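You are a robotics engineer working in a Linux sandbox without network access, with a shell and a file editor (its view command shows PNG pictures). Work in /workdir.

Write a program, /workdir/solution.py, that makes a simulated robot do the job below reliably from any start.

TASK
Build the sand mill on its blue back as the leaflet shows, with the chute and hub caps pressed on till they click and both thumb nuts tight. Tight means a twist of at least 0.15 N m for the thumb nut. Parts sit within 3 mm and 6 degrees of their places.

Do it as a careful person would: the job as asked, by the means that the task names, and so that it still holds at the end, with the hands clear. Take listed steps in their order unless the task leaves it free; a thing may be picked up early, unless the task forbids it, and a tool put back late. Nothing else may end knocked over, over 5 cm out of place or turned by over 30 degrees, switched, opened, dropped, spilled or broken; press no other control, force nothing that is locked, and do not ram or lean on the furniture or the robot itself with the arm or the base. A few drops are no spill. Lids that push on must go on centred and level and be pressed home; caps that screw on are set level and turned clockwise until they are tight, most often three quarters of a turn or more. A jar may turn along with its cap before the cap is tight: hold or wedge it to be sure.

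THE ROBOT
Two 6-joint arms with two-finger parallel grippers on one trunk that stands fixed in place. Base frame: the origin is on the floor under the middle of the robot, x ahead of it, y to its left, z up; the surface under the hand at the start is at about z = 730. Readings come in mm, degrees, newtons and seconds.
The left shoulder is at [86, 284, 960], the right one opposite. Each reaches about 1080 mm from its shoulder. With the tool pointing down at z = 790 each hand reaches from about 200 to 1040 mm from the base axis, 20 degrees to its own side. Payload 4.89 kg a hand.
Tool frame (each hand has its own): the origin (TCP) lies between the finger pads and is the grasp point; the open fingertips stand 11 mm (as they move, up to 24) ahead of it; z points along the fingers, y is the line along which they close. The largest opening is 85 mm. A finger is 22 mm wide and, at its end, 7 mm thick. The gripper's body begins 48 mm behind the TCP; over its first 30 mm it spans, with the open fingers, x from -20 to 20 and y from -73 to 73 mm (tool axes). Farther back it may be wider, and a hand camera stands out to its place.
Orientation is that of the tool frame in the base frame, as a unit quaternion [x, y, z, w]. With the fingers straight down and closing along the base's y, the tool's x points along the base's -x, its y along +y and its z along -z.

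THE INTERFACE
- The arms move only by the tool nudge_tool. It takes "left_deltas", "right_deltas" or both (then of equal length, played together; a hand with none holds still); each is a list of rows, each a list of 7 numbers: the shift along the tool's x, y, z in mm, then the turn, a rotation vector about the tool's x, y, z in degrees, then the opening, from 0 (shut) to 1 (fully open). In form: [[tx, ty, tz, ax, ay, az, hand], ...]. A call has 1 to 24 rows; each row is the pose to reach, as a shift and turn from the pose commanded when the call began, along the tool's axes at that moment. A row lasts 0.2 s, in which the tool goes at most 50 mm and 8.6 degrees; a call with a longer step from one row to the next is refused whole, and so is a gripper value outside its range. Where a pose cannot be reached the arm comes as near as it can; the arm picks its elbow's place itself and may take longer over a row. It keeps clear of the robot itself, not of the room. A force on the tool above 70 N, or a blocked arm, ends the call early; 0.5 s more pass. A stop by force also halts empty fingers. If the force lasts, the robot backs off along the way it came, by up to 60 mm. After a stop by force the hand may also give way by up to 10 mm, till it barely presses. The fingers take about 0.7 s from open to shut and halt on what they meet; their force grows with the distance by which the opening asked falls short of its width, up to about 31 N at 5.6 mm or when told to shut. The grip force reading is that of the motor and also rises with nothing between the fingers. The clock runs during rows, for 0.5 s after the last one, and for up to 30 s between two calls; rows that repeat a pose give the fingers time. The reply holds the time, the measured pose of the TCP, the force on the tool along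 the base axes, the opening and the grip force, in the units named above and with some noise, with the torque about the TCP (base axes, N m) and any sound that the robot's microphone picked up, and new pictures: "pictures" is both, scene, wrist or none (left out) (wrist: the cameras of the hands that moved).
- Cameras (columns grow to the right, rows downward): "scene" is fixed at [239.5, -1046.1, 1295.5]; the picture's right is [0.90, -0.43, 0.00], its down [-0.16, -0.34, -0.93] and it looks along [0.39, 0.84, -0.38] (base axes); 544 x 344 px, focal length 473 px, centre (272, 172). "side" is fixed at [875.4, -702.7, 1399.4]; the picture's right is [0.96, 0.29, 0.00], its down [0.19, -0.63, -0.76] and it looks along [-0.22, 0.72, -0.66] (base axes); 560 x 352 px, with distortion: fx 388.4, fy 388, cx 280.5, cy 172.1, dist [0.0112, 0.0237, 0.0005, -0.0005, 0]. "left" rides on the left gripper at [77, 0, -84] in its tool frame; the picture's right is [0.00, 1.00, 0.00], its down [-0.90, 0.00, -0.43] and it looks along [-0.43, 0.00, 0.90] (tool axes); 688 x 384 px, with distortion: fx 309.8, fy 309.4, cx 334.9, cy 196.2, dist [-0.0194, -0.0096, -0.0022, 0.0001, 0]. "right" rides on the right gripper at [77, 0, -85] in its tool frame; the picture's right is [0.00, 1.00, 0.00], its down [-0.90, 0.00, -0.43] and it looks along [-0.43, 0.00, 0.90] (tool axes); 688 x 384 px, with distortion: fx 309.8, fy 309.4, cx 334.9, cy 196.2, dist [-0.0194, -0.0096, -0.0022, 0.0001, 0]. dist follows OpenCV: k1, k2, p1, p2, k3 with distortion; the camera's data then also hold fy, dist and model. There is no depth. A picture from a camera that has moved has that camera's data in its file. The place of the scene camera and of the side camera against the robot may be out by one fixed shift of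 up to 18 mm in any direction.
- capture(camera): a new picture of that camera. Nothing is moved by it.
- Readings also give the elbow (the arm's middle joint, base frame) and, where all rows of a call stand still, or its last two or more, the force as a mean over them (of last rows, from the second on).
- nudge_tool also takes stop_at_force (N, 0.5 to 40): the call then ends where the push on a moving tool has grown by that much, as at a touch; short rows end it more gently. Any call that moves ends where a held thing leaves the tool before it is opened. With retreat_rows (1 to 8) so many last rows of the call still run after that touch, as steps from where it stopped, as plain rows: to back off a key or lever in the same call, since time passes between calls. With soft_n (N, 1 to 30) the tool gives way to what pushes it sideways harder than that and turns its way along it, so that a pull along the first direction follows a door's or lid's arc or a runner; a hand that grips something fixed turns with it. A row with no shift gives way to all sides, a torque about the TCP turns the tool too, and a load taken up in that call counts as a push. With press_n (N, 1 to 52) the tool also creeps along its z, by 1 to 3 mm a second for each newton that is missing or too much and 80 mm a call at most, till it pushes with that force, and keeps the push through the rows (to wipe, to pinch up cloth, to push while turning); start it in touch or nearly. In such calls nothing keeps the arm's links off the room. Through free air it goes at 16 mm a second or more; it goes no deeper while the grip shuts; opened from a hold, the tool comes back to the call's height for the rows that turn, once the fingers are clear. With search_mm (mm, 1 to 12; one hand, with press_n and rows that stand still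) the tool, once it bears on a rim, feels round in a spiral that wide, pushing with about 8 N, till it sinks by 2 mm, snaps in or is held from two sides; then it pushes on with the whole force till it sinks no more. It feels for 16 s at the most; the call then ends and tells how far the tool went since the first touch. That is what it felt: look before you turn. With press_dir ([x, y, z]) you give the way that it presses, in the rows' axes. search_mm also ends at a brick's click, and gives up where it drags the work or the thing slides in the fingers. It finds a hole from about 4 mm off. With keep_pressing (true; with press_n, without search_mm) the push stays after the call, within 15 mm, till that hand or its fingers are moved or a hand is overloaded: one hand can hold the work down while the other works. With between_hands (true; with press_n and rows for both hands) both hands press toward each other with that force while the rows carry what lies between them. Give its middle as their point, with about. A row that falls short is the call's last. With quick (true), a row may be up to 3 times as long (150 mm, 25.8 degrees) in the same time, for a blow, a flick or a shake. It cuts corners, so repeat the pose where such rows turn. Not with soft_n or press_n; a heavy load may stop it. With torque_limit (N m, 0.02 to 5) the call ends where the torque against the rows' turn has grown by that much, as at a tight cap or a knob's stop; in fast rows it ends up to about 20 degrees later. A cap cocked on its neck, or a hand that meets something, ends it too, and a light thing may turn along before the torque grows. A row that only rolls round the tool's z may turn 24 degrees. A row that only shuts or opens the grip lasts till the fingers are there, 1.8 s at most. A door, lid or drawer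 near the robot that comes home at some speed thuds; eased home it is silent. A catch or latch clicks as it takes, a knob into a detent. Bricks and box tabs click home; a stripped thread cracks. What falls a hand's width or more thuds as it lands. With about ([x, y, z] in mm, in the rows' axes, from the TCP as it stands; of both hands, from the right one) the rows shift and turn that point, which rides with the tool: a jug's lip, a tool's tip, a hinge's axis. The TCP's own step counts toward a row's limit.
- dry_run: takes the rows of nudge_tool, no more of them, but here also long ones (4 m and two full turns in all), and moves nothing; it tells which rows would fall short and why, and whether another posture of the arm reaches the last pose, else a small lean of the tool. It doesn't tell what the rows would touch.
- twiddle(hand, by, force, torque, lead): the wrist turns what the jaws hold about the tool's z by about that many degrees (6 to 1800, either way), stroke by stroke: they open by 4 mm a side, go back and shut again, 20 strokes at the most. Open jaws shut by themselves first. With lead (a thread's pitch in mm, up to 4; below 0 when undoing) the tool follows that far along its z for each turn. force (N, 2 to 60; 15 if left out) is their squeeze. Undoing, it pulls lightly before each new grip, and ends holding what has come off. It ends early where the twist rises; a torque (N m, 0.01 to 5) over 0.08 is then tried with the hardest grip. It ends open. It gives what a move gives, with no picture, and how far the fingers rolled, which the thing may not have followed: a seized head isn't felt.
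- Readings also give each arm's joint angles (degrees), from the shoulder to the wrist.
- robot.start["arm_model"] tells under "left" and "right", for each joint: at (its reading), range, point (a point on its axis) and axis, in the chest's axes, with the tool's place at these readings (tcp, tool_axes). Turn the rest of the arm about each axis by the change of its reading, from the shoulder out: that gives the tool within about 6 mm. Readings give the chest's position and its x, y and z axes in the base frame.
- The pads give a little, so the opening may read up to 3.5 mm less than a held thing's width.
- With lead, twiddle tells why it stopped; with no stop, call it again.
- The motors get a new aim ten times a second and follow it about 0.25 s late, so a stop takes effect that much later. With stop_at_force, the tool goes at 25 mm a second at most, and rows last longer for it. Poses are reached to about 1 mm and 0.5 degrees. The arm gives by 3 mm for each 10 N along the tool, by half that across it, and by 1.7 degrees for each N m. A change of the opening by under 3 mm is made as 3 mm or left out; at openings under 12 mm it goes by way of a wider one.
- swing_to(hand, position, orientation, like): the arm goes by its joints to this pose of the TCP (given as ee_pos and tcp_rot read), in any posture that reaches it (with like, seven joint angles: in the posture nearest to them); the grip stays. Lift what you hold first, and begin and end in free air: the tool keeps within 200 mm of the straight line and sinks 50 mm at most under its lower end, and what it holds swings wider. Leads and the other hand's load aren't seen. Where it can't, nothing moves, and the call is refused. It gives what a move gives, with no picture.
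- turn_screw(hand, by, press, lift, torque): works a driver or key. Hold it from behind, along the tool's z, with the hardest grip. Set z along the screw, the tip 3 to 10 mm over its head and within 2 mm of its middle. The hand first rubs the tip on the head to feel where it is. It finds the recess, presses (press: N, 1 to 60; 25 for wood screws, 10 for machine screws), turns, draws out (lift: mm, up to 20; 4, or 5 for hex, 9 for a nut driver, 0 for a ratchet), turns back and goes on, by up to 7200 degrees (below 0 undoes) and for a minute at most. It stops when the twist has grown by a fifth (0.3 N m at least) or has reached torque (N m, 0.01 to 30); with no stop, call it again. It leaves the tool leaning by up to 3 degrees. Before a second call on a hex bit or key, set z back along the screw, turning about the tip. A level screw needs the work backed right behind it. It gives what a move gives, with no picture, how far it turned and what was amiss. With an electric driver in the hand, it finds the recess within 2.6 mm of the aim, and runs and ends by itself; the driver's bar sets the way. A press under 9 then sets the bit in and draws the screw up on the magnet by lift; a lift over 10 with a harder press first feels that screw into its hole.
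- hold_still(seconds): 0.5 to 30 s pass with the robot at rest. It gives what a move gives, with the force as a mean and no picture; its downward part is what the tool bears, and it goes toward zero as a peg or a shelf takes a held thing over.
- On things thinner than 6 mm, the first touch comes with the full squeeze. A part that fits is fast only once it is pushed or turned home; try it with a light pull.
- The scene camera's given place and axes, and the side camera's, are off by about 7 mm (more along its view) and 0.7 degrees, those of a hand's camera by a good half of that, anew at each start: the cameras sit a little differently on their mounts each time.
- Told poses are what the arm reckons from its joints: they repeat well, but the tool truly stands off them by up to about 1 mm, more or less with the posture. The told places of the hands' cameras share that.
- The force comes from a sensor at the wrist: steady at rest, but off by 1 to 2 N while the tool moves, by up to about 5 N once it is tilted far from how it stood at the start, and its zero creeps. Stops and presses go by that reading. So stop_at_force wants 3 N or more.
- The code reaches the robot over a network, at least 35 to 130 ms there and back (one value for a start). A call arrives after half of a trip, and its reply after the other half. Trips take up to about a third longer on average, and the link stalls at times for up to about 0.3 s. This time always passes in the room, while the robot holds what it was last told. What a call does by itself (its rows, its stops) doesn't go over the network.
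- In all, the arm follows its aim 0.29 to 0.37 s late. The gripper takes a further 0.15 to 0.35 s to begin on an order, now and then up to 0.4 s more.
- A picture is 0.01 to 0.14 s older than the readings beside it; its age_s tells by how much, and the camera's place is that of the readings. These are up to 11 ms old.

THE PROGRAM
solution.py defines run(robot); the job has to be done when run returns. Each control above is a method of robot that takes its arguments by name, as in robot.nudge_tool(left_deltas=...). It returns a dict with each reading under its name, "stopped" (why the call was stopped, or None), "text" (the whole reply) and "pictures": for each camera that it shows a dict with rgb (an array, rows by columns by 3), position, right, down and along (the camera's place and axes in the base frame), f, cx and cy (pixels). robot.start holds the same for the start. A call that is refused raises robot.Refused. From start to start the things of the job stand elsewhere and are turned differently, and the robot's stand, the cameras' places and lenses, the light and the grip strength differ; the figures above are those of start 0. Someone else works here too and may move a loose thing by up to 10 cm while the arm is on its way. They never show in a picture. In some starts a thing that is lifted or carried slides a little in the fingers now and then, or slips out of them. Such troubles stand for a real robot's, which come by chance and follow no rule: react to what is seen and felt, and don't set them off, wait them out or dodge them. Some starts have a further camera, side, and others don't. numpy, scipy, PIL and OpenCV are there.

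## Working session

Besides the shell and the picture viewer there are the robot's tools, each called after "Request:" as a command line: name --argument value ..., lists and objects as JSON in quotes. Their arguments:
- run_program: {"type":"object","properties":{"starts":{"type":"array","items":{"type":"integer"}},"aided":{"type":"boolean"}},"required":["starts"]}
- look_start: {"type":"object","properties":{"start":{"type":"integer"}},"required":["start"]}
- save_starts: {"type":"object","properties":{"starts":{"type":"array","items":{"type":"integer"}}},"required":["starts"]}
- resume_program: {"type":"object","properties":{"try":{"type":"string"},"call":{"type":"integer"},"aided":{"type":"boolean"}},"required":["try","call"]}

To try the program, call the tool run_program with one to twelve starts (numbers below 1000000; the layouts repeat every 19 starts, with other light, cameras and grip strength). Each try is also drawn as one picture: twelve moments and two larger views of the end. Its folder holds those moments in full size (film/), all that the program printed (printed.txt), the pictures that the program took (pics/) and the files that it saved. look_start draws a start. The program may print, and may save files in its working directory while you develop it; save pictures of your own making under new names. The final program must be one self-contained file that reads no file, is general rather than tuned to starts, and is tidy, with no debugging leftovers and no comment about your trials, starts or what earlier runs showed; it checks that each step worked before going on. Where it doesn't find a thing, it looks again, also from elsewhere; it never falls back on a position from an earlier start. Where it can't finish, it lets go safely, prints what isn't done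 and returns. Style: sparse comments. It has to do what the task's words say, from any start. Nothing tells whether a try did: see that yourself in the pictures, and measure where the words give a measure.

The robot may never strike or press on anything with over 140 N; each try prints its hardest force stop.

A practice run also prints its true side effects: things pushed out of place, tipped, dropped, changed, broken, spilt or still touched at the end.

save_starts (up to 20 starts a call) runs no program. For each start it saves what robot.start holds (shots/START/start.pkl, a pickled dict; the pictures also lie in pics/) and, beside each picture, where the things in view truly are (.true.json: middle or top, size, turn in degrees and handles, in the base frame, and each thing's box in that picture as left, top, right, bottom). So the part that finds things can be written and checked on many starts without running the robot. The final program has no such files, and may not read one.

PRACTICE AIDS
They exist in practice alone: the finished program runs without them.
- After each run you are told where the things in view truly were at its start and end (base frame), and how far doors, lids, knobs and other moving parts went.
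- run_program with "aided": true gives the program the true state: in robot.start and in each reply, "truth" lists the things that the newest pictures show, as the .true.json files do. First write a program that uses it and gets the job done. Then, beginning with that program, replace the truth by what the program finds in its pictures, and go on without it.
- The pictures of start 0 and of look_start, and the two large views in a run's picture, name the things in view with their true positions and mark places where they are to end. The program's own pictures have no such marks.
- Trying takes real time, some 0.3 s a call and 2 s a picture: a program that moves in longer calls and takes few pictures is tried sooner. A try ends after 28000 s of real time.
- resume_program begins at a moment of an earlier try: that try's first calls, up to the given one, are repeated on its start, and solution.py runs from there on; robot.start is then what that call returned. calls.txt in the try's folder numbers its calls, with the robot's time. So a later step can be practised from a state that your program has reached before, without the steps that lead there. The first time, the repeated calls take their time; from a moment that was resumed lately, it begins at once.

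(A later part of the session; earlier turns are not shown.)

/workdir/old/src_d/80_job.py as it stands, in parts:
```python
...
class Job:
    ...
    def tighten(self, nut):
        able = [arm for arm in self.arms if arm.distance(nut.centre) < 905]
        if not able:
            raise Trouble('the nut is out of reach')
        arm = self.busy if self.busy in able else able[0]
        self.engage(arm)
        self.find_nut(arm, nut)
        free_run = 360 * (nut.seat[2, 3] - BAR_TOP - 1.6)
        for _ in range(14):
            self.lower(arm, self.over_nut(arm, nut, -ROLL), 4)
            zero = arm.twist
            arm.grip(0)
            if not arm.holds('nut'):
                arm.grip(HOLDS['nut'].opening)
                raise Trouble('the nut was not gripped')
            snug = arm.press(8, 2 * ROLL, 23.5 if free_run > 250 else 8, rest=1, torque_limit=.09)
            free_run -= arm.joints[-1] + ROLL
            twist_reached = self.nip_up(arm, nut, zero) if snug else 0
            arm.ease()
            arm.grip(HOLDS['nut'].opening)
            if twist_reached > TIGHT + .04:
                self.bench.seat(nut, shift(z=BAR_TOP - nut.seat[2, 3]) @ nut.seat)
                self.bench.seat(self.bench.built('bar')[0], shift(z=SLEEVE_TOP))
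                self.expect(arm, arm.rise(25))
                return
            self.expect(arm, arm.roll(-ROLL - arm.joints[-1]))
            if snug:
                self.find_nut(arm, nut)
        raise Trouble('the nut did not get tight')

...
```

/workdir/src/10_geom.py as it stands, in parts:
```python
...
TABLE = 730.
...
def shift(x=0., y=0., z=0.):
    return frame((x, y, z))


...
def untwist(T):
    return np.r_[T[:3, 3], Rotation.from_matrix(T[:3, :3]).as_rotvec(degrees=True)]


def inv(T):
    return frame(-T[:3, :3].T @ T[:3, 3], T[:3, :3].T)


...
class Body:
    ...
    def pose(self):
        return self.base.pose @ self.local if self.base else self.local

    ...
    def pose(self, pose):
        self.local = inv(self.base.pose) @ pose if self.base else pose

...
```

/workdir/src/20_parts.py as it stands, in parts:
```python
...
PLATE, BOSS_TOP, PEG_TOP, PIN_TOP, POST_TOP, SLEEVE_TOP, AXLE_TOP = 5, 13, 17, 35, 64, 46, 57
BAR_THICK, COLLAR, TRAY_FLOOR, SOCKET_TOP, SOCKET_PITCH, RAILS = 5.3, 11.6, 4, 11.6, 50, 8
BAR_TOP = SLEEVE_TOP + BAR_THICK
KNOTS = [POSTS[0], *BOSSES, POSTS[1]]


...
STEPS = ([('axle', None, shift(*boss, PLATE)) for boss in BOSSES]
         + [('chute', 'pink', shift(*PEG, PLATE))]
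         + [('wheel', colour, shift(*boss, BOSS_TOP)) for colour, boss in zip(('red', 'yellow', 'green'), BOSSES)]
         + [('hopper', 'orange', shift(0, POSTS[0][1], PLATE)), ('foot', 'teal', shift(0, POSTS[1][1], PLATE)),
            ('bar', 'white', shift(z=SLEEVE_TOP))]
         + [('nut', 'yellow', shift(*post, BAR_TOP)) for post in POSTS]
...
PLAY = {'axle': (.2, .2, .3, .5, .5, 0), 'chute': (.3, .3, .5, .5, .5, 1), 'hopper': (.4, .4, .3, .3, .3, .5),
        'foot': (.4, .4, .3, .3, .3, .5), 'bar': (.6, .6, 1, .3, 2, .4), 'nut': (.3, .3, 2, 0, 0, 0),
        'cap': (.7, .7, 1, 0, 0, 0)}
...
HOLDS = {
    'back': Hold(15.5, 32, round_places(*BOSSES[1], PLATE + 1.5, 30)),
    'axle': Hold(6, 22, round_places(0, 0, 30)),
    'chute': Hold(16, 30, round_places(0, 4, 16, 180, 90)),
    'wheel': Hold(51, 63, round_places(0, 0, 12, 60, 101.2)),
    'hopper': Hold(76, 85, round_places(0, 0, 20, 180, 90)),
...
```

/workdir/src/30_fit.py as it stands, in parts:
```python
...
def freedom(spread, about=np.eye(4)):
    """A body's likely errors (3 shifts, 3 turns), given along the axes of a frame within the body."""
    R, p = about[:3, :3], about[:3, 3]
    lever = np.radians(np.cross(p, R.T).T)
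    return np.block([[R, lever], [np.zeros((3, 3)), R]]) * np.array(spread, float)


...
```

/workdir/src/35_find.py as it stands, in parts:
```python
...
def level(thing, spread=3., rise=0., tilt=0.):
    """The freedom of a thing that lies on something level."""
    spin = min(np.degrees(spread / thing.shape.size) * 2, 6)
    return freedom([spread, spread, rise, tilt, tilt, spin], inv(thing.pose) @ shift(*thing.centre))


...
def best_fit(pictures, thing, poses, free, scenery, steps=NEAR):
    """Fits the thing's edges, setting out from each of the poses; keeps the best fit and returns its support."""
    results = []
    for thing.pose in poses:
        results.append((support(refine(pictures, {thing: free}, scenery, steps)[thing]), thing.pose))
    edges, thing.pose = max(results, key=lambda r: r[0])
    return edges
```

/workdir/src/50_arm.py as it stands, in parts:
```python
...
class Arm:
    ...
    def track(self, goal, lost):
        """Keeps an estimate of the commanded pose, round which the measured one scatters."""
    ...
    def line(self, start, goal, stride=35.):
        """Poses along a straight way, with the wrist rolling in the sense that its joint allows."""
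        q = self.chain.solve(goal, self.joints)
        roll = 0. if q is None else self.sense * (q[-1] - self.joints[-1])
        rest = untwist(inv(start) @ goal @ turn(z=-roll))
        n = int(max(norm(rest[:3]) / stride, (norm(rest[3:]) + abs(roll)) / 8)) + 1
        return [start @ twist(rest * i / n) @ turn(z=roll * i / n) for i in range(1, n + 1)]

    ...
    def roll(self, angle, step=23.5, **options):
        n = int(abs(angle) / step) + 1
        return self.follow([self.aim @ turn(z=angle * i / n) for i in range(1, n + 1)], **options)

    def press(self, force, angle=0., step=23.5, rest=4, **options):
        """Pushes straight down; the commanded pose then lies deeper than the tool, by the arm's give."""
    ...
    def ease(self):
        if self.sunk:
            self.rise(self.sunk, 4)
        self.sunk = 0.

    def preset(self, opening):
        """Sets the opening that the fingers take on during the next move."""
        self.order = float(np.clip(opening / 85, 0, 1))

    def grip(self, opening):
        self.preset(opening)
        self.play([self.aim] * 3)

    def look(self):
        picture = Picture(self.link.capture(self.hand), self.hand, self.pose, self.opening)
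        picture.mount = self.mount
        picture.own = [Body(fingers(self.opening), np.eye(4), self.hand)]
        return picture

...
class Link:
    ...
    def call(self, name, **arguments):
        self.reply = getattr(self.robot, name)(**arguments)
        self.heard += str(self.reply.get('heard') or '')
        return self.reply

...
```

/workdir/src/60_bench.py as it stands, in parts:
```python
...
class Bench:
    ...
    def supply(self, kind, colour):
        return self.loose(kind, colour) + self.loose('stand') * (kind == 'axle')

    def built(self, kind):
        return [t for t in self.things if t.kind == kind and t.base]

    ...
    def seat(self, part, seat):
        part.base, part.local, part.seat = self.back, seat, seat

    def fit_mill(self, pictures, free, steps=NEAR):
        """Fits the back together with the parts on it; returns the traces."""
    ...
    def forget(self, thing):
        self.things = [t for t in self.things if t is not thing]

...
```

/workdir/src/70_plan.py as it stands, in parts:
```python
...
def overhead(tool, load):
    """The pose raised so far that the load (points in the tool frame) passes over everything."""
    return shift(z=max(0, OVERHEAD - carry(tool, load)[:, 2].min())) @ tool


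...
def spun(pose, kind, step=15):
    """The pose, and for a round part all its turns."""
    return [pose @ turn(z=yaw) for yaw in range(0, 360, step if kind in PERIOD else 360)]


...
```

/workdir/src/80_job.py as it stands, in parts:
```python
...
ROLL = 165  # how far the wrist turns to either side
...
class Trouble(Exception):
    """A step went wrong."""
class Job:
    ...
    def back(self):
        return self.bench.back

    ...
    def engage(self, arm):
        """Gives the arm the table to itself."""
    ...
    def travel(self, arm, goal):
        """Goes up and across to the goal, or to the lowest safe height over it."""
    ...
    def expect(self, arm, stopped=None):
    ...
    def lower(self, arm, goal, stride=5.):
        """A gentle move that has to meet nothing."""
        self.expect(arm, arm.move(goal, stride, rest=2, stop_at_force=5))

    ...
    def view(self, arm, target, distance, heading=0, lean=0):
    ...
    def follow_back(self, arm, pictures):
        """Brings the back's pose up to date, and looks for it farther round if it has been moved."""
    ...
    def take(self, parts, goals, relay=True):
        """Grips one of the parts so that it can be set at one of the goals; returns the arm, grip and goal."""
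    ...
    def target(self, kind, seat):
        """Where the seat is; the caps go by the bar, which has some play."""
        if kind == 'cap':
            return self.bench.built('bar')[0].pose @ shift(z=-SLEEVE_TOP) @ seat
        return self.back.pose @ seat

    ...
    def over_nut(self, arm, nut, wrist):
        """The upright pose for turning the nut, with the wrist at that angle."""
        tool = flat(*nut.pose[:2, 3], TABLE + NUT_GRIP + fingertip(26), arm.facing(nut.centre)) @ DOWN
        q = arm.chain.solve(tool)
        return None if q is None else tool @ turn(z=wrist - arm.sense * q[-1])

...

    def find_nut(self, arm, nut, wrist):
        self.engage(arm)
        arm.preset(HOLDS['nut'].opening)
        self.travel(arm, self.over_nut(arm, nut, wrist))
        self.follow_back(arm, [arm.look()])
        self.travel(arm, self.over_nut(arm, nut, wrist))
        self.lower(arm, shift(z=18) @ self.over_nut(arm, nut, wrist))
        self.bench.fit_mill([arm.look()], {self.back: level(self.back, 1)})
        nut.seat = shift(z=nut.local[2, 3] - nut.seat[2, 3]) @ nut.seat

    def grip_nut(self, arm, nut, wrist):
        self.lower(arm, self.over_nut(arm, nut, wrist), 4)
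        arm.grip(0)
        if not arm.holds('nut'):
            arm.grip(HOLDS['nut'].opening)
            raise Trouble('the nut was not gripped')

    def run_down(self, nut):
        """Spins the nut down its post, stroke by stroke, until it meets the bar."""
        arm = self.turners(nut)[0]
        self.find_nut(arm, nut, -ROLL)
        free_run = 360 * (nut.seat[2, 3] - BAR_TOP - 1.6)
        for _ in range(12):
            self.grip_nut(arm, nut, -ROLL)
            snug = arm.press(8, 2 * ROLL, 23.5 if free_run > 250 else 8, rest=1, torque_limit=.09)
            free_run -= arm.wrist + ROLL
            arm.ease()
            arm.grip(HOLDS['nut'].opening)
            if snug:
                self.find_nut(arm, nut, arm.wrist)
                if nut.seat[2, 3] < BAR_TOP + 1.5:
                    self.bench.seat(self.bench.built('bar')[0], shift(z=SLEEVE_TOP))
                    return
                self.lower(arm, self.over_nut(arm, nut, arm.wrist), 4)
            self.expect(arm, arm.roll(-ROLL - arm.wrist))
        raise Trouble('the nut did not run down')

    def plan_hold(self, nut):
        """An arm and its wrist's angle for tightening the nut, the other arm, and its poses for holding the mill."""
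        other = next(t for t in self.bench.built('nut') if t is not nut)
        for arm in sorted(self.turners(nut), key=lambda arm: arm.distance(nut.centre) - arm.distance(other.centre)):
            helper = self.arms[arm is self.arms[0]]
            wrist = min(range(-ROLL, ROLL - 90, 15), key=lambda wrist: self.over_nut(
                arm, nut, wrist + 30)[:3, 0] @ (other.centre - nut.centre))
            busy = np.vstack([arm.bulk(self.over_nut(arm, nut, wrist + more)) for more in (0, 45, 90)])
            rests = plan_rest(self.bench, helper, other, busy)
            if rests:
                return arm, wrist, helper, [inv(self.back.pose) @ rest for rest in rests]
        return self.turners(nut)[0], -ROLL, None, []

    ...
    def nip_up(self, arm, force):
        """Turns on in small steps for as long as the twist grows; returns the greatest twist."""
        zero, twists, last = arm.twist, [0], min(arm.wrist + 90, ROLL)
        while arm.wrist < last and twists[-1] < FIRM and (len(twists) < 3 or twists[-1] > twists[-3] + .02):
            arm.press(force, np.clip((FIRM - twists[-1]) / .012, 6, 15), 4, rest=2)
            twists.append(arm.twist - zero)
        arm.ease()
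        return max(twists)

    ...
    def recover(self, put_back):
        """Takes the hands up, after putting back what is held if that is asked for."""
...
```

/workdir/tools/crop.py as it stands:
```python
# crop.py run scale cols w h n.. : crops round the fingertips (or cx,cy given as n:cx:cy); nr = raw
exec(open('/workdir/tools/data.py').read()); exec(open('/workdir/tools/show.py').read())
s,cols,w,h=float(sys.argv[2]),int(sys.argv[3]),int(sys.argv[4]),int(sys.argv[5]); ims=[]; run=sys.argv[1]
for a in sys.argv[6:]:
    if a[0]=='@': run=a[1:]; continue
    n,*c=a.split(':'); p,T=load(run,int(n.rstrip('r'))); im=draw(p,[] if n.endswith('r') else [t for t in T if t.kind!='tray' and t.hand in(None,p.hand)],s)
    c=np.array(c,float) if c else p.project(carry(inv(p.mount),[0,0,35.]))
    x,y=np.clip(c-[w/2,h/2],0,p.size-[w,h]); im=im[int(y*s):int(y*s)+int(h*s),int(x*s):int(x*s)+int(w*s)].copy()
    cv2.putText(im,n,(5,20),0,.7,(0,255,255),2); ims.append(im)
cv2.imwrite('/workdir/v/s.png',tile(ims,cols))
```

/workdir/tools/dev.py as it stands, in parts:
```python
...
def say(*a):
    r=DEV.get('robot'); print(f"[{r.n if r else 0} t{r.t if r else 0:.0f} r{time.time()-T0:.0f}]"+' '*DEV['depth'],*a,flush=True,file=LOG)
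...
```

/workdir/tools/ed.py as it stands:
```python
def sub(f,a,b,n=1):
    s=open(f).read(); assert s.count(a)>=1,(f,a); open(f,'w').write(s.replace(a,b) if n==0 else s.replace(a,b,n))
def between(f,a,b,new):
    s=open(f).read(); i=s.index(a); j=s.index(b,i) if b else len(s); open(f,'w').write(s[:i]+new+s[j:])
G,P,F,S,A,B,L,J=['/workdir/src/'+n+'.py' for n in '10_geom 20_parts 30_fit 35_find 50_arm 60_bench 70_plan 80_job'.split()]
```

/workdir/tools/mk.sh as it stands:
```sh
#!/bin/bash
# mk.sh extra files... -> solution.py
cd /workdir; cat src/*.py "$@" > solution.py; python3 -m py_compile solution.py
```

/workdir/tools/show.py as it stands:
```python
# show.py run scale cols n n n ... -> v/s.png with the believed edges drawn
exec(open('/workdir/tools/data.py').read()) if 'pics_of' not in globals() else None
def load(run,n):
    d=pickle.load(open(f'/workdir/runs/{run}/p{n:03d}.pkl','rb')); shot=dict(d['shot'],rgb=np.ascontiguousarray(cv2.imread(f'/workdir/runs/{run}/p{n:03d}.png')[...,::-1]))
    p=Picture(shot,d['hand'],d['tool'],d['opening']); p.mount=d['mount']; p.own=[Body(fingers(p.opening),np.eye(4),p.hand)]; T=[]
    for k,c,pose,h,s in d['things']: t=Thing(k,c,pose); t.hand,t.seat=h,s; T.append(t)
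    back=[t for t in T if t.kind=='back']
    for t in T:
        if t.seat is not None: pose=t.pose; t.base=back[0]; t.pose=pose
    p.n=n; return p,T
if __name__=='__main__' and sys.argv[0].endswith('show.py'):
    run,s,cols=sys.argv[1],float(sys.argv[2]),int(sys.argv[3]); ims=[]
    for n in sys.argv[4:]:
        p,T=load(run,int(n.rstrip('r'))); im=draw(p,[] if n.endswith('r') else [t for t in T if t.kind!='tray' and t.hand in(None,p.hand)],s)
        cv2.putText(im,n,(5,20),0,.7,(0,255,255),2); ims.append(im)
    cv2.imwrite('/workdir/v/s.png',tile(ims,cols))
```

View /workdir/runs/021_start84/film.png

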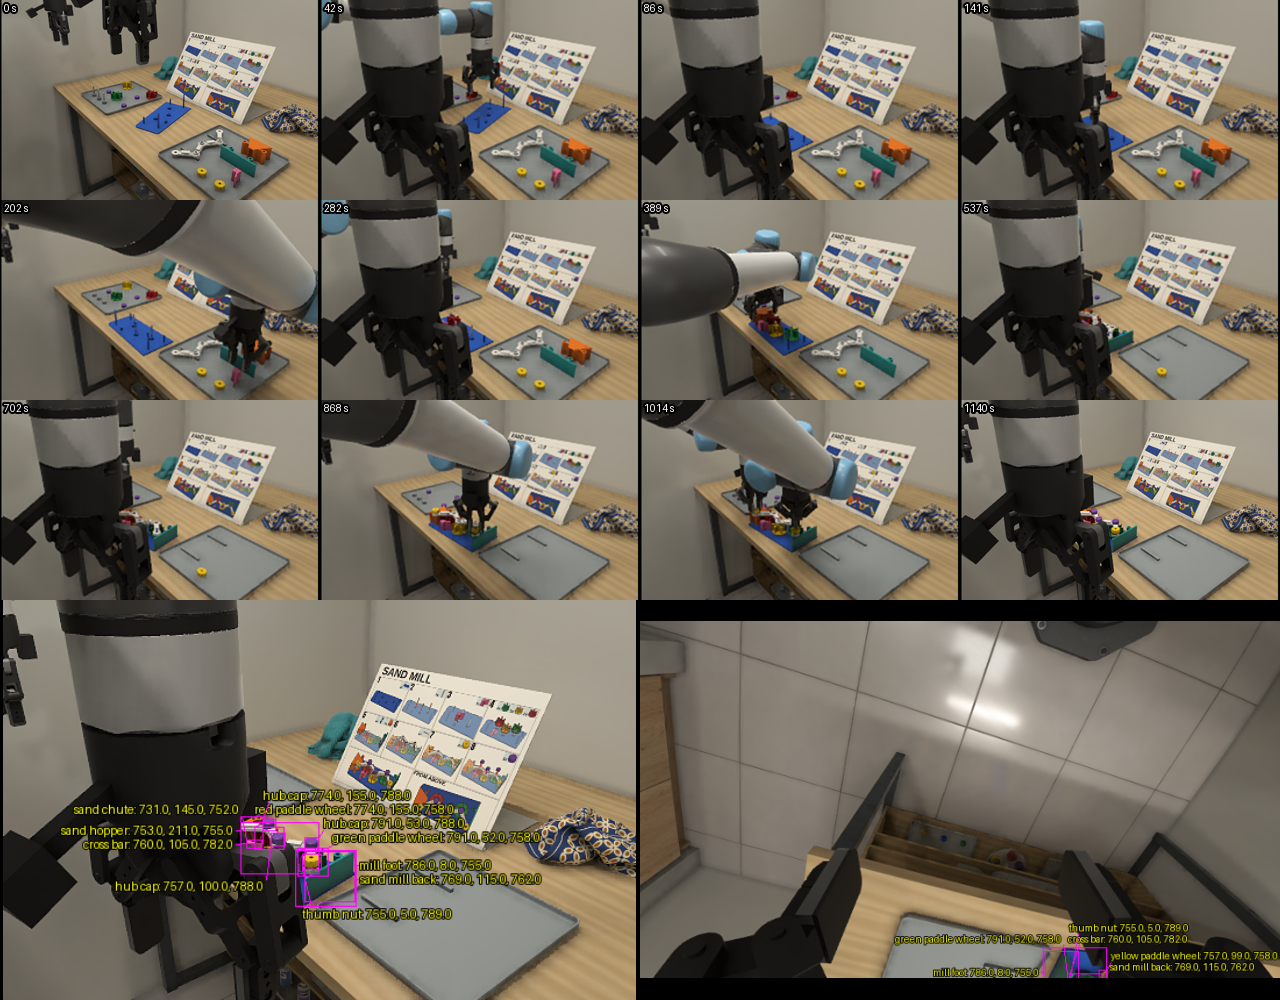

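```bash
cd /workdir; cat > /tmp/e.py <<'E'
exec(open('/workdir/tools/ed.py').read())
between(J,"    def find_nut(self","    def grip_nut(",'''    def find_nut(self, arm, nut, wrist):
        """Brings the open hand over the nut and measures how high on its post that is."""
        self.engage(arm)
        arm.preset(HOLDS['nut'].opening)
        self.travel(arm, self.over_nut(arm, nut, wrist))
        self.follow_back(arm, [arm.look()])
        self.travel(arm, self.over_nut(arm, nut, wrist))
        self.lower(arm, shift(z=18) @ self.over_nut(arm, nut, wrist))
        picture, post = arm.look(), nut.seat[:2, 3]
        self.bench.fit_mill([picture], {self.back: level(self.back, 1)})
        poses = [self.back.pose @ shift(*post, BAR_TOP + height) for height in range(0, 11, 2)]
        if best_fit([picture], nut, poses, freedom(PLAY['nut']), self.bench.scenery) > .5:
            nut.seat = shift(*post, nut.local[2, 3])
        nut.local = nut.seat

''')
between(J,"        free_run = 360 *","    def plan_hold(",'''        for _ in range(14):
            self.grip_nut(arm, nut, -ROLL)
            snug = arm.press(8, 2 * ROLL, 23.5 if nut.seat[2, 3] > BAR_TOP + 2.3 else 8, rest=1, torque_limit=.09)
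            nut.seat = shift(z=-PITCH * (arm.wrist + ROLL) / 360) @ nut.seat
            if snug and nut.seat[2, 3] > BAR_TOP + 3:
                arm.press(4, -ROLL - arm.wrist, 12, rest=1)
            arm.ease()
            arm.grip(HOLDS['nut'].opening)
            if snug:
                self.find_nut(arm, nut, arm.wrist)
                if nut.seat[2, 3] < BAR_TOP + 1.8:
                    self.bench.seat(self.bench.built('bar')[0], shift(z=SLEEVE_TOP))
                    return
                self.lower(arm, self.over_nut(arm, nut, arm.wrist), 4)
            self.expect(arm, arm.roll(-ROLL - arm.wrist))
        raise Trouble('the nut did not run down')

''')
sub(J,"(len(twists) < 3 or twists[-1] > twists[-3] + .02)","(len(twists) < 5 or twists[-1] > twists[-5] + .02)")
sub(P,"BAR_TOP = SLEEVE_TOP + BAR_THICK\n","BAR_TOP = SLEEVE_TOP + BAR_THICK\nPITCH = 1.\n")
E
python3 /tmp/e.py; grep -n "^3[12][0-9] " runs/021_start84/calls_dev.txt | cut -c1-150 | sed -n 3,14p; python3 tools/crop.py 021_start84 3 3 150 130 8r 10r 12r 48r 55r 42r
```

```text
21:314 t521.4 l 7r [-0.1 -0.2 18.  -0.1 -0.  -0.   0.4] {'stop_at_force': 5} -> [725.0, 197.2, 813.5] F[-0.3, 0.1, -0.1] T[-0.02, -0.06, 0.0] w37.6 j6
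22:315 t523.1 l 3r [0. 0. 0. 0. 0. 0. 0.]  -> [724.8, 197.2, 814.7] F[-0.2, -0.1, 0.3] T[0.02, -0.03, 0.0] w25.7 j6 165.0 
23:316 t528.7 l 16r [  0.   0.   0.   0.   0. -30.   0.] {'press_n': 8, 'torque_limit': 0.09} -> [726.1, 197.5, 813.5] F[1.5, 0.9, 7.1] T[-0.08, -0.06
24:317 t529.9 l 2r [ 0.  -0.  -3.7 -0.  -0.   0.   0. ]  -> [725.2, 197.5, 813.4] F[-0.2, 0.3, 2.2] T[0.0, 0.03, 0.03] w25.7 j6 -165.2 
25:318 t531.6 l 3r [0.  0.  0.  0.  0.  0.  0.4]  -> [725.4, 197.4, 812.5] F[-0.4, -0.5, -0.5] T[0.06, -0.06, 0.02] w37.6 j6 -165.2 
26:319 t535.5 l 16r [ 0.   0.   0.  -0.  -0.  29.8  0.4]  -> [725.2, 197.3, 812.7] F[-0.1, -0.3, -0.3] T[0.04, 0.0, -0.01] w37.6 j6 165.4 
27:320 t536.9 l 3r [-0.3  0.  -0.5 -0.1 -0.   0.2  0.4] {'stop_at_force': 5} -> [725.2, 197.3, 812.7] F[0.2, 0.0, -0.4] T[0.01, 0.02, 0.0] w37.6 j6 16
28:321 t538.8 l 3r [0. 0. 0. 0. 0. 0. 0.]  -> [725.1, 197.3, 813.9] F[0.0, 0.0, -0.4] T[0.03, 0.0, -0.01] w25.1 j6 165.3 
29:322 t543.9 l 16r [  0.   0.   0.   0.   0. -30.   0.] {'press_n': 8, 'torque_limit': 0.09} -> [725.5, 197.4, 812.8] F[-0.2, -1.3, 7.9] T[0.05, -0.0
30:323 t545.2 l 3r [ 0.  -0.  -4.1  0.  -0.  -0.   0. ]  -> [724.8, 198.0, 813.0] F[0.2, -0.8, 0.1] T[0.04, -0.06, 0.01] w25.1 j6 -165.1 
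31:324 t547.0 l 3r [0.  0.  0.  0.  0.  0.  0.4]  -> [724.8, 198.0, 813.0] F[-0.3, -0.1, -0.4] T[0.03, -0.07, -0.01] w38.3 j6 -165.1 
32:325 t550.9 l 16r [ 0.   0.   0.  -0.  -0.  29.9  0.4]  -> [724.7, 198.0, 812.7] F[0.1, -0.4, -0.6] T[0.09, 0.03, -0.01] w38.3 j6 165.0 
```

```bash
cd /workdir; python3 - <<'E'
import cv2,numpy as np
im=cv2.imread('runs/020_start82/p076.png'); 
import glob
a=cv2.imread('runs/021_start84/p048.png'); b=cv2.imread('runs/020_start76/p016.png'); c=cv2.imread('runs/020_start76/p017.png'); d=cv2.imread('runs/020_start82/p009.png')
cv2.imwrite('v/s.png',np.vstack([np.hstack([a,b]),np.hstack([c,d])]))
E
cat tools/crop.py | head -30
```

```text
# crop.py run scale cols w h n.. : crops round the fingertips (or cx,cy given as n:cx:cy); nr = raw
exec(open('/workdir/tools/data.py').read()); exec(open('/workdir/tools/show.py').read())
s,cols,w,h=float(sys.argv[2]),int(sys.argv[3]),int(sys.argv[4]),int(sys.argv[5]); ims=[]; run=sys.argv[1]
for a in sys.argv[6:]:
    if a[0]=='@': run=a[1:]; continue
    n,*c=a.split(':'); p,T=load(run,int(n.rstrip('r'))); im=draw(p,[] if n.endswith('r') else [t for t in T if t.kind!='tray' and t.hand in(None,p.hand)],s)
    c=np.array(c,float) if c else p.project(carry(inv(p.mount),[0,0,35.]))
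    x,y=np.clip(c-[w/2,h/2],0,p.size-[w,h]); im=im[int(y*s):int(y*s)+int(h*s),int(x*s):int(x*s)+int(w*s)].copy()
    cv2.putText(im,n,(5,20),0,.7,(0,255,255),2); ims.append(im)
cv2.imwrite('/workdir/v/s.png',tile(ims,cols))
```

View /workdir/v/s.png

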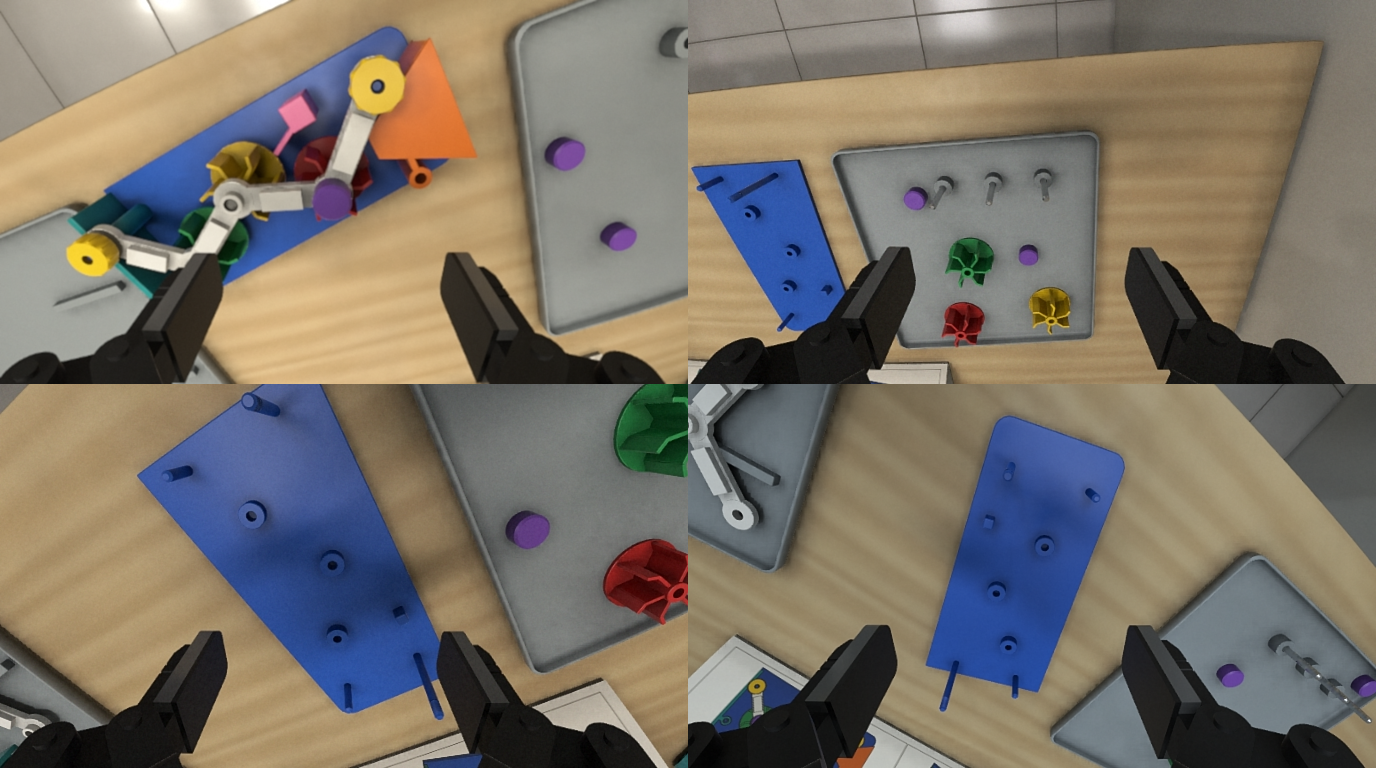

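```bash
cd /workdir; cat > /tmp/drop.py <<'E'

def build(self):
    rng=np.random.default_rng(int(abs(self.arms[0].chain.tool[0,3])*10)+int(self.back.pose[0,3]))
    order=[0,1,2,3,4,5,6,7,8,10,11,12,13,14,9]; done=[]
    for i in order:
        kind,colour,seat=STEPS[i]
        try:
            parts=lambda:[t for t in self.bench.supply(kind,colour) if t in first]
            if not done: first=list(self.bench.things)
            if not parts(): continue
            self.search=lambda wanted:None
            arm,_,goal=self.take(parts,lambda:spun(self.target(kind,seat),kind)); done.append(i)
            part=arm.held; self.travel(arm,arm.aim); way=[overhead(p,arm.load) for p in arm.line(arm.aim,overhead(goal@inv(part.pose),arm.load))]
            k=int(rng.integers(0,max(1,min(len(way)-4,6))))
            rows=[[*map(float,untwist(inv(arm.aim)@p)),0. if j<k else 1.] for j,p in enumerate(way[:22])]
            r=self.link.call('nudge_tool',**{arm.hand+'_deltas':rows}); arm.order=1.; arm.track(way[:22][-1],True); arm.held=None; self.bench.forget(part)
            spot=way[min(k+1,len(way)-1)][:3,3].copy(); spot[2]=TABLE; say('DROP',kind,colour,spot.round(),r.get('heard'))
            for d in (340,220): self.view(arm,spot,d)
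        except Trouble as t: say('trouble',t); self.recover(True)
    self.todo=[]
Job.build=build
E
tools/mk.sh tools/dev.py /tmp/drop.py
```

```text
(no output)
```

Request:
run_program --starts '[76,77,82]' --aided true

```text
start 76: the program ran to its end; ended at 315 s after 190 calls; force stops 0; side effects: none; picture: runs/022_start76/film.png
truly, at the start (base frame, mm): sand mill back middle [760.0, 83.0, 762.0], turned -91.0 degrees; cross bar middle [748.0, -209.0, 748.0], turned -88.0 degrees; steel axle middle [677.0, 389.0, 760.0], turned -90.0 degrees; red paddle wheel middle [866.0, 279.0, 749.0], turned 28.0 degrees; steel axle middle [677.0, 339.0, 760.0], turned -90.0 degrees; yellow paddle wheel middle [850.0, 390.0, 749.0], turned -73.0 degrees; steel axle middle [677.0, 289.0, 760.0], turned -90.0 degrees; green paddle wheel middle [770.0, 302.0, 749.0], turned -159.0 degrees; sand hopper middle [980.0, -258.0, 750.0], turned -105.0 degrees; mill foot middle [764.0, -327.0, 754.0], turned -88.0 degrees; hub cap middle [770.0, 368.0, 740.0], turned 41.0 degrees; hub cap middle [789.0, 214.0, 740.0], turned 76.0 degrees; hub cap middle [689.0, 257.0, 740.0], turned -56.0 degrees; sand chute middle [702.0, -367.0, 751.0], turned -88.0 degrees; thumb nut middle [699.0, -279.0, 741.0], turned -121.0 degrees; thumb nut middle [657.0, -358.0, 741.0], turned -88.0 degrees
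truly, at the end (base frame, mm): sand mill back middle [723.0, -1.0, 762.0], turned -92.0 degrees; cross bar middle [748.0, -208.0, 748.0], turned -87.0 degrees; steel axle middle [707.0, 335.0, 737.0], turned 33.0 degrees; red paddle wheel middle [837.0, 240.0, 749.0], turned 30.0 degrees; steel axle middle [676.0, 337.0, 760.0], turned -88.0 degrees; yellow paddle wheel middle [787.0, 222.0, 761.0], turned -76.0 degrees; steel axle middle [718.0, 231.0, 737.0], turned 20.0 degrees; green paddle wheel middle [710.0, 102.0, 745.0], turned 172.0 degrees; sand hopper middle [852.0, -89.0, 755.0], turned 28.0 degrees; mill foot middle [744.0, -221.0, 750.0], turned -67.0 degrees; hub cap middle [770.0, 368.0, 740.0], turned 41.0 degrees; hub cap middle [789.0, 214.0, 740.0], turned 76.0 degrees; hub cap middle [689.0, 257.0, 740.0], turned -56.0 degrees; sand chute middle [706.0, -309.0, 745.0], turned 156.0 degrees; thumb nut middle [702.0, -276.0, 741.0], turned -123.0 degrees; thumb nut middle [676.0, -281.0, 744.0], turned -107.0 degrees
EXC ift(z=-SLEEVE_TOP) @ seat
           ~~~~~~~~~~~~~~~~~~~~~~~^^^
IndexError: list index out of range

END 15 left; t 315 real 465

start 77: the program ran to its end; ended at 326 s after 187 calls; force stops 0; side effects: none; picture: runs/022_start77/film.png
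truly, at the start (base frame, mm): sand mill back middle [732.0, 129.0, 762.0], turned 73.0 degrees; cross bar middle [761.0, -145.0, 748.0], turned -73.0 degrees; steel axle middle [673.0, 441.0, 760.0], turned -90.0 degrees; red paddle wheel middle [843.0, 291.0, 749.0], turned -90.0 degrees; steel axle middle [673.0, 391.0, 760.0], turned -90.0 degrees; yellow paddle wheel middle [846.0, 441.0, 749.0], turned -73.0 degrees; steel axle middle [673.0, 341.0, 760.0], turned -90.0 degrees; green paddle wheel middle [841.0, 365.0, 749.0], turned -179.0 degrees; sand hopper middle [883.0, -204.0, 754.0], turned 113.0 degrees; mill foot middle [807.0, -255.0, 754.0], turned -73.0 degrees; hub cap middle [766.0, 439.0, 740.0], turned 136.0 degrees; hub cap middle [775.0, 262.0, 740.0], turned -161.0 degrees; hub cap middle [717.0, 291.0, 740.0], turned 81.0 degrees; sand chute middle [757.0, -310.0, 751.0], turned -73.0 degrees; thumb nut middle [756.0, -224.0, 741.0], turned 9.0 degrees; thumb nut middle [711.0, -313.0, 741.0], turned -73.0 degrees
truly, at the end (base frame, mm): sand mill back middle [732.0, 92.0, 762.0], turned 44.0 degrees; cross bar middle [761.0, -145.0, 748.0], turned -73.0 degrees; steel axle middle [717.0, 405.0, 737.0], turned -175.0 degrees; red paddle wheel middle [775.0, 203.0, 745.0], turned -75.0 degrees; steel axle middle [673.0, 389.0, 760.0], turned -90.0 degrees; yellow paddle wheel middle [775.0, 293.0, 749.0], turned 9.0 degrees; steel axle middle [708.0, 210.0, 736.0], turned 177.0 degrees; green paddle wheel middle [822.0, 258.0, 755.0], turned 175.0 degrees; sand hopper middle [885.0, -184.0, 754.0], turned 118.0 degrees; mill foot middle [786.0, -218.0, 749.0], turned -47.0 degrees; hub cap middle [766.0, 439.0, 740.0], turned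 136.0 degrees; hub cap middle [774.0, 257.0, 740.0], turned -159.0 degrees; hub cap middle [717.0, 291.0, 740.0], turned 81.0 degrees; sand chute middle [713.0, -247.0, 741.0], turned -75.0 degrees; thumb nut middle [747.0, -231.0, 745.0], turned -2.0 degrees; thumb nut middle [697.0, -205.0, 741.0], turned -61.0 degrees
EXC ift(z=-SLEEVE_TOP) @ seat
           ~~~~~~~~~~~~~~~~~~~~~~~^^^
IndexError: list index out of range

END 15 left; t 326 real 473

start 82: the program ran to its end; ended at 350 s after 207 calls; force stops 0; side effects: none; picture: runs/022_start82/film.png
truly, at the start (base frame, mm): sand mill back middle [769.0, 95.0, 762.0], turned 109.0 degrees; cross bar middle [751.0, -143.0, 748.0], turned -85.0 degrees; steel axle middle [673.0, 441.0, 760.0], turned -90.0 degrees; red paddle wheel middle [1003.0, 478.0, 745.0], turned -88.0 degrees; steel axle middle [673.0, 391.0, 760.0], turned -90.0 degrees; yellow paddle wheel middle [854.0, 466.0, 749.0], turned 133.0 degrees; steel axle middle [673.0, 341.0, 760.0], turned -90.0 degrees; green paddle wheel middle [830.0, 384.0, 749.0], turned -15.0 degrees; sand hopper middle [842.0, -259.0, 754.0], turned -85.0 degrees; mill foot middle [771.0, -260.0, 754.0], turned -85.0 degrees; hub cap middle [649.0, 472.0, 740.0], turned -157.0 degrees; hub cap middle [774.0, 258.0, 740.0], turned -123.0 degrees; hub cap middle [727.0, 332.0, 740.0], turned 44.0 degrees; sand chute middle [711.0, -302.0, 751.0], turned -85.0 degrees; thumb nut middle [674.0, -220.0, 741.0], turned 81.0 degrees; thumb nut middle [665.0, -295.0, 741.0], turned -85.0 degrees
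truly, at the end (base frame, mm): sand mill back middle [757.0, 83.0, 762.0], turned 39.0 degrees; cross bar middle [751.0, -139.0, 748.0], turned -82.0 degrees; steel axle middle [719.0, 388.0, 737.0], turned -21.0 degrees; red paddle wheel middle [959.0, 395.0, 745.0], turned -142.0 degrees; steel axle middle [750.0, 212.0, 733.0], turned 29.0 degrees; yellow paddle wheel middle [827.0, 441.0, 758.0], turned -167.0 degrees; steel axle middle [727.0, 264.0, 737.0], turned 51.0 degrees; green paddle wheel middle [813.0, 191.0, 745.0], turned -70.0 degrees; sand hopper middle [796.0, -184.0, 765.0], turned -39.0 degrees; mill foot middle [757.0, -235.0, 753.0], turned -45.0 degrees; hub cap middle [649.0, 472.0, 740.0], turned -157.0 degrees; hub cap middle [774.0, 258.0, 740.0], turned -123.0 degrees; hub cap middle [727.0, 332.0, 740.0], turned 44.0 degrees; sand chute middle [688.0, -211.0, 745.0], turned 12.0 degrees; thumb nut middle [744.0, -158.0, 747.0], turned 43.0 degrees; thumb nut middle [665.0, -295.0, 741.0], turned -85.0 degrees
EXC ift(z=-SLEEVE_TOP) @ seat
           ~~~~~~~~~~~~~~~~~~~~~~~^^^
IndexError: list index out of range

END 15 left; t 350 real 503
```

```bash
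cd /workdir; for s in 76 77 82; do grep -A6 "DROP" runs/022_start$s/dev.txt | grep "DROP\|~true" | cut -c1-140 | sed 's/^\[[^]]*\]//' ; done | head -90; for s in 76 77 82; do ls runs/022_start$s/p*.png | tail -1; done
```

```text
 DROP axle None [705. 188. 730.] None
   ~true p22 steel axle [724.0, 191.0, 746.0] yaw 17.0 tilt 69 [733.0, 759.0]
 DROP axle None [683. 321. 730.] None
   ~true p26 steel axle [707.0, 335.0, 737.0] yaw 33.0 tilt 90 [733.0, 741.0]
   ~true p26 steel axle [676.0, 337.0, 760.0] yaw -89.0 tilt 7 [734.0, 786.0]
 DROP chute pink [ 724. -298.  730.] None
   ~true p31 sand chute [706.0, -309.0, 745.0] yaw 157.0 tilt 90 [734.0, 756.0]
   ~true p31 thumb nut [699.0, -276.0, 741.0] yaw -123.0 tilt 0 [734.0, 749.0]
 DROP wheel yellow [768. 170. 730.] None
   ~true p38 yellow paddle wheel [787.0, 222.0, 761.0] yaw -76.0 tilt 0 [746.0, 776.0]
 DROP wheel green [702. 114. 730.] None
   ~true p42 steel axle [718.0, 231.0, 737.0] yaw 20.0 tilt 90 [733.0, 740.0]
   ~true p42 green paddle wheel [710.0, 102.0, 745.0] yaw 172.0 tilt 0 [730.0, 760.0]
 DROP hopper orange [862. -89. 730.] None
   ~true p46 sand hopper [852.0, -89.0, 755.0] yaw 28.0 tilt 90 [730.0, 780.0]
 DROP foot teal [ 701. -207.  730.] None
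   ~true p50 cross bar [748.0, -208.0, 748.0] yaw -87.0 tilt 12 [734.0, 761.0]
   ~true p50 mill foot [744.0, -221.0, 750.0] yaw -67.0 tilt 87 [730.0, 769.0]
 DROP nut yellow [ 709. -230.  730.] None
   ~true p54 thumb nut [676.0, -281.0, 745.0] yaw -93.0 tilt 40 [731.0, 759.0]
 DROP axle None [681. 378. 730.] None
   ~true p22 steel axle [717.0, 405.0, 737.0] yaw -175.0 tilt 90 [733.0, 740.0]
   ~true p22 steel axle [673.0, 389.0, 760.0] yaw -90.0 tilt 5 [734.0, 786.0]
 DROP axle None [702. 207. 730.] None
   ~true p27 steel axle [708.0, 210.0, 736.0] yaw 177.0 tilt 84 [729.0, 743.0]
 DROP chute pink [ 742. -195.  730.] None
   ~true p31 sand chute [713.0, -247.0, 741.0] yaw -75.0 tilt 90 [721.0, 761.0]
 DROP wheel red [762. 189. 730.] None
   ~true p35 red paddle wheel [775.0, 203.0, 745.0] yaw -75.0 tilt 0 [730.0, 760.0]
 DROP wheel yellow [808. 318. 730.] None
   ~true p39 yellow paddle wheel [775.0, 293.0, 749.0] yaw 9.0 tilt 180 [734.0, 764.0]
   ~true p39 hub cap [774.0, 257.0, 740.0] yaw -159.0 tilt 0 [734.0, 746.0]
 DROP wheel green [819. 240. 730.] None
   ~true p43 green paddle wheel [822.0, 258.0, 755.0] yaw 175.0 tilt 14 [733.0, 776.0]
 DROP hopper orange [ 864. -155.  730.] None
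   ~true p47 sand hopper [885.0, -184.0, 754.0] yaw 118.0 tilt 0 [734.0, 775.0]
 DROP foot teal [ 804. -186.  730.] None
   ~true p51 mill foot [786.0, -218.0, 749.0] yaw -47.0 tilt 77 [734.0, 764.0]
   ~true p51 thumb nut [747.0, -231.0, 745.0] yaw -2.0 tilt 37 [728.0, 762.0]
 DROP nut yellow [ 692. -175.  730.] None
   ~true p55 thumb nut [697.0, -205.0, 741.0] yaw -61.0 tilt 0 [734.0, 749.0]
 DROP axle None [687. 377. 730.] None
   ~true p22 steel axle [720.0, 388.0, 737.0] yaw -21.0 tilt 90 [733.0, 740.0]
 DROP axle None [722. 195. 730.] thud
   ~true p26 steel axle [750.0, 212.0, 733.0] yaw 29.0 tilt 90 [729.0, 736.0]
 DROP axle None [714. 251. 730.] None
   ~true p30 steel axle [727.0, 264.0, 737.0] yaw 51.0 tilt 90 [733.0, 741.0]
 DROP chute pink [ 716. -199.  730.] None
   ~true p34 sand chute [699.0, -220.0, 745.0] yaw 165.0 tilt 90 [734.0, 756.0]
 DROP wheel red [900. 341. 730.] None
   ~true p38 red paddle wheel [959.0, 395.0, 745.0] yaw -142.0 tilt 0 [730.0, 760.0]
 DROP wheel yellow [829. 365. 730.] None
   ~true p42 yellow paddle wheel [827.0, 440.0, 758.0] yaw -165.0 tilt 98 [722.0, 793.0]
 DROP wheel green [821. 246. 730.] None
   ~true p46 green paddle wheel [813.0, 191.0, 745.0] yaw -70.0 tilt 0 [730.0, 760.0]
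 DROP hopper orange [ 800. -157.  730.] None
   ~true p50 cross bar [751.0, -140.0, 748.0] yaw -83.0 tilt 1 [741.0, 754.0]
   ~true p50 sand hopper [795.0, -184.0, 765.0] yaw -38.0 tilt 30 [729.0, 801.0]
 DROP foot teal [ 780. -198.  730.] None
   ~true p54 mill foot [743.0, -241.0, 755.0] yaw -33.0 tilt 90 [734.0, 777.0]
 DROP nut yellow [ 728. -133.  730.] None
   ~true p60 mill foot [757.0, -235.0, 753.0] yaw -45.0 tilt 85 [734.0, 771.0]
   ~true p60 sand chute [688.0, -211.0, 745.0] yaw 12.0 tilt 90 [734.0, 756.0]
   ~true p60 thumb nut [744.0, -158.0, 747.0] yaw 43.0 tilt 92 [729.0, 765.0]
runs/022_start76/p057.png
runs/022_start77/p057.png
runs/022_start82/p061.png
```

```bash
cd /workdir; python3 tools/show.py 022_start76 .73 3 23r 27r 31r 39r 47r 51r >/dev/null; cp v/s.png v/a.png;  python3 tools/show.py 022_start77 .73 3 23r 27r 31r 39r 43r 51r; cp v/s.png v/b.png; python3 tools/show.py 022_start82 .73 3 23r 27r 31r 43r 51r 61r; python3 -c "
import cv2,numpy as np
cv2.imwrite('v/s.png',np.vstack([cv2.imread(f'v/{n}.png') for n in 'abs']))"
```

```text
(no output)
```

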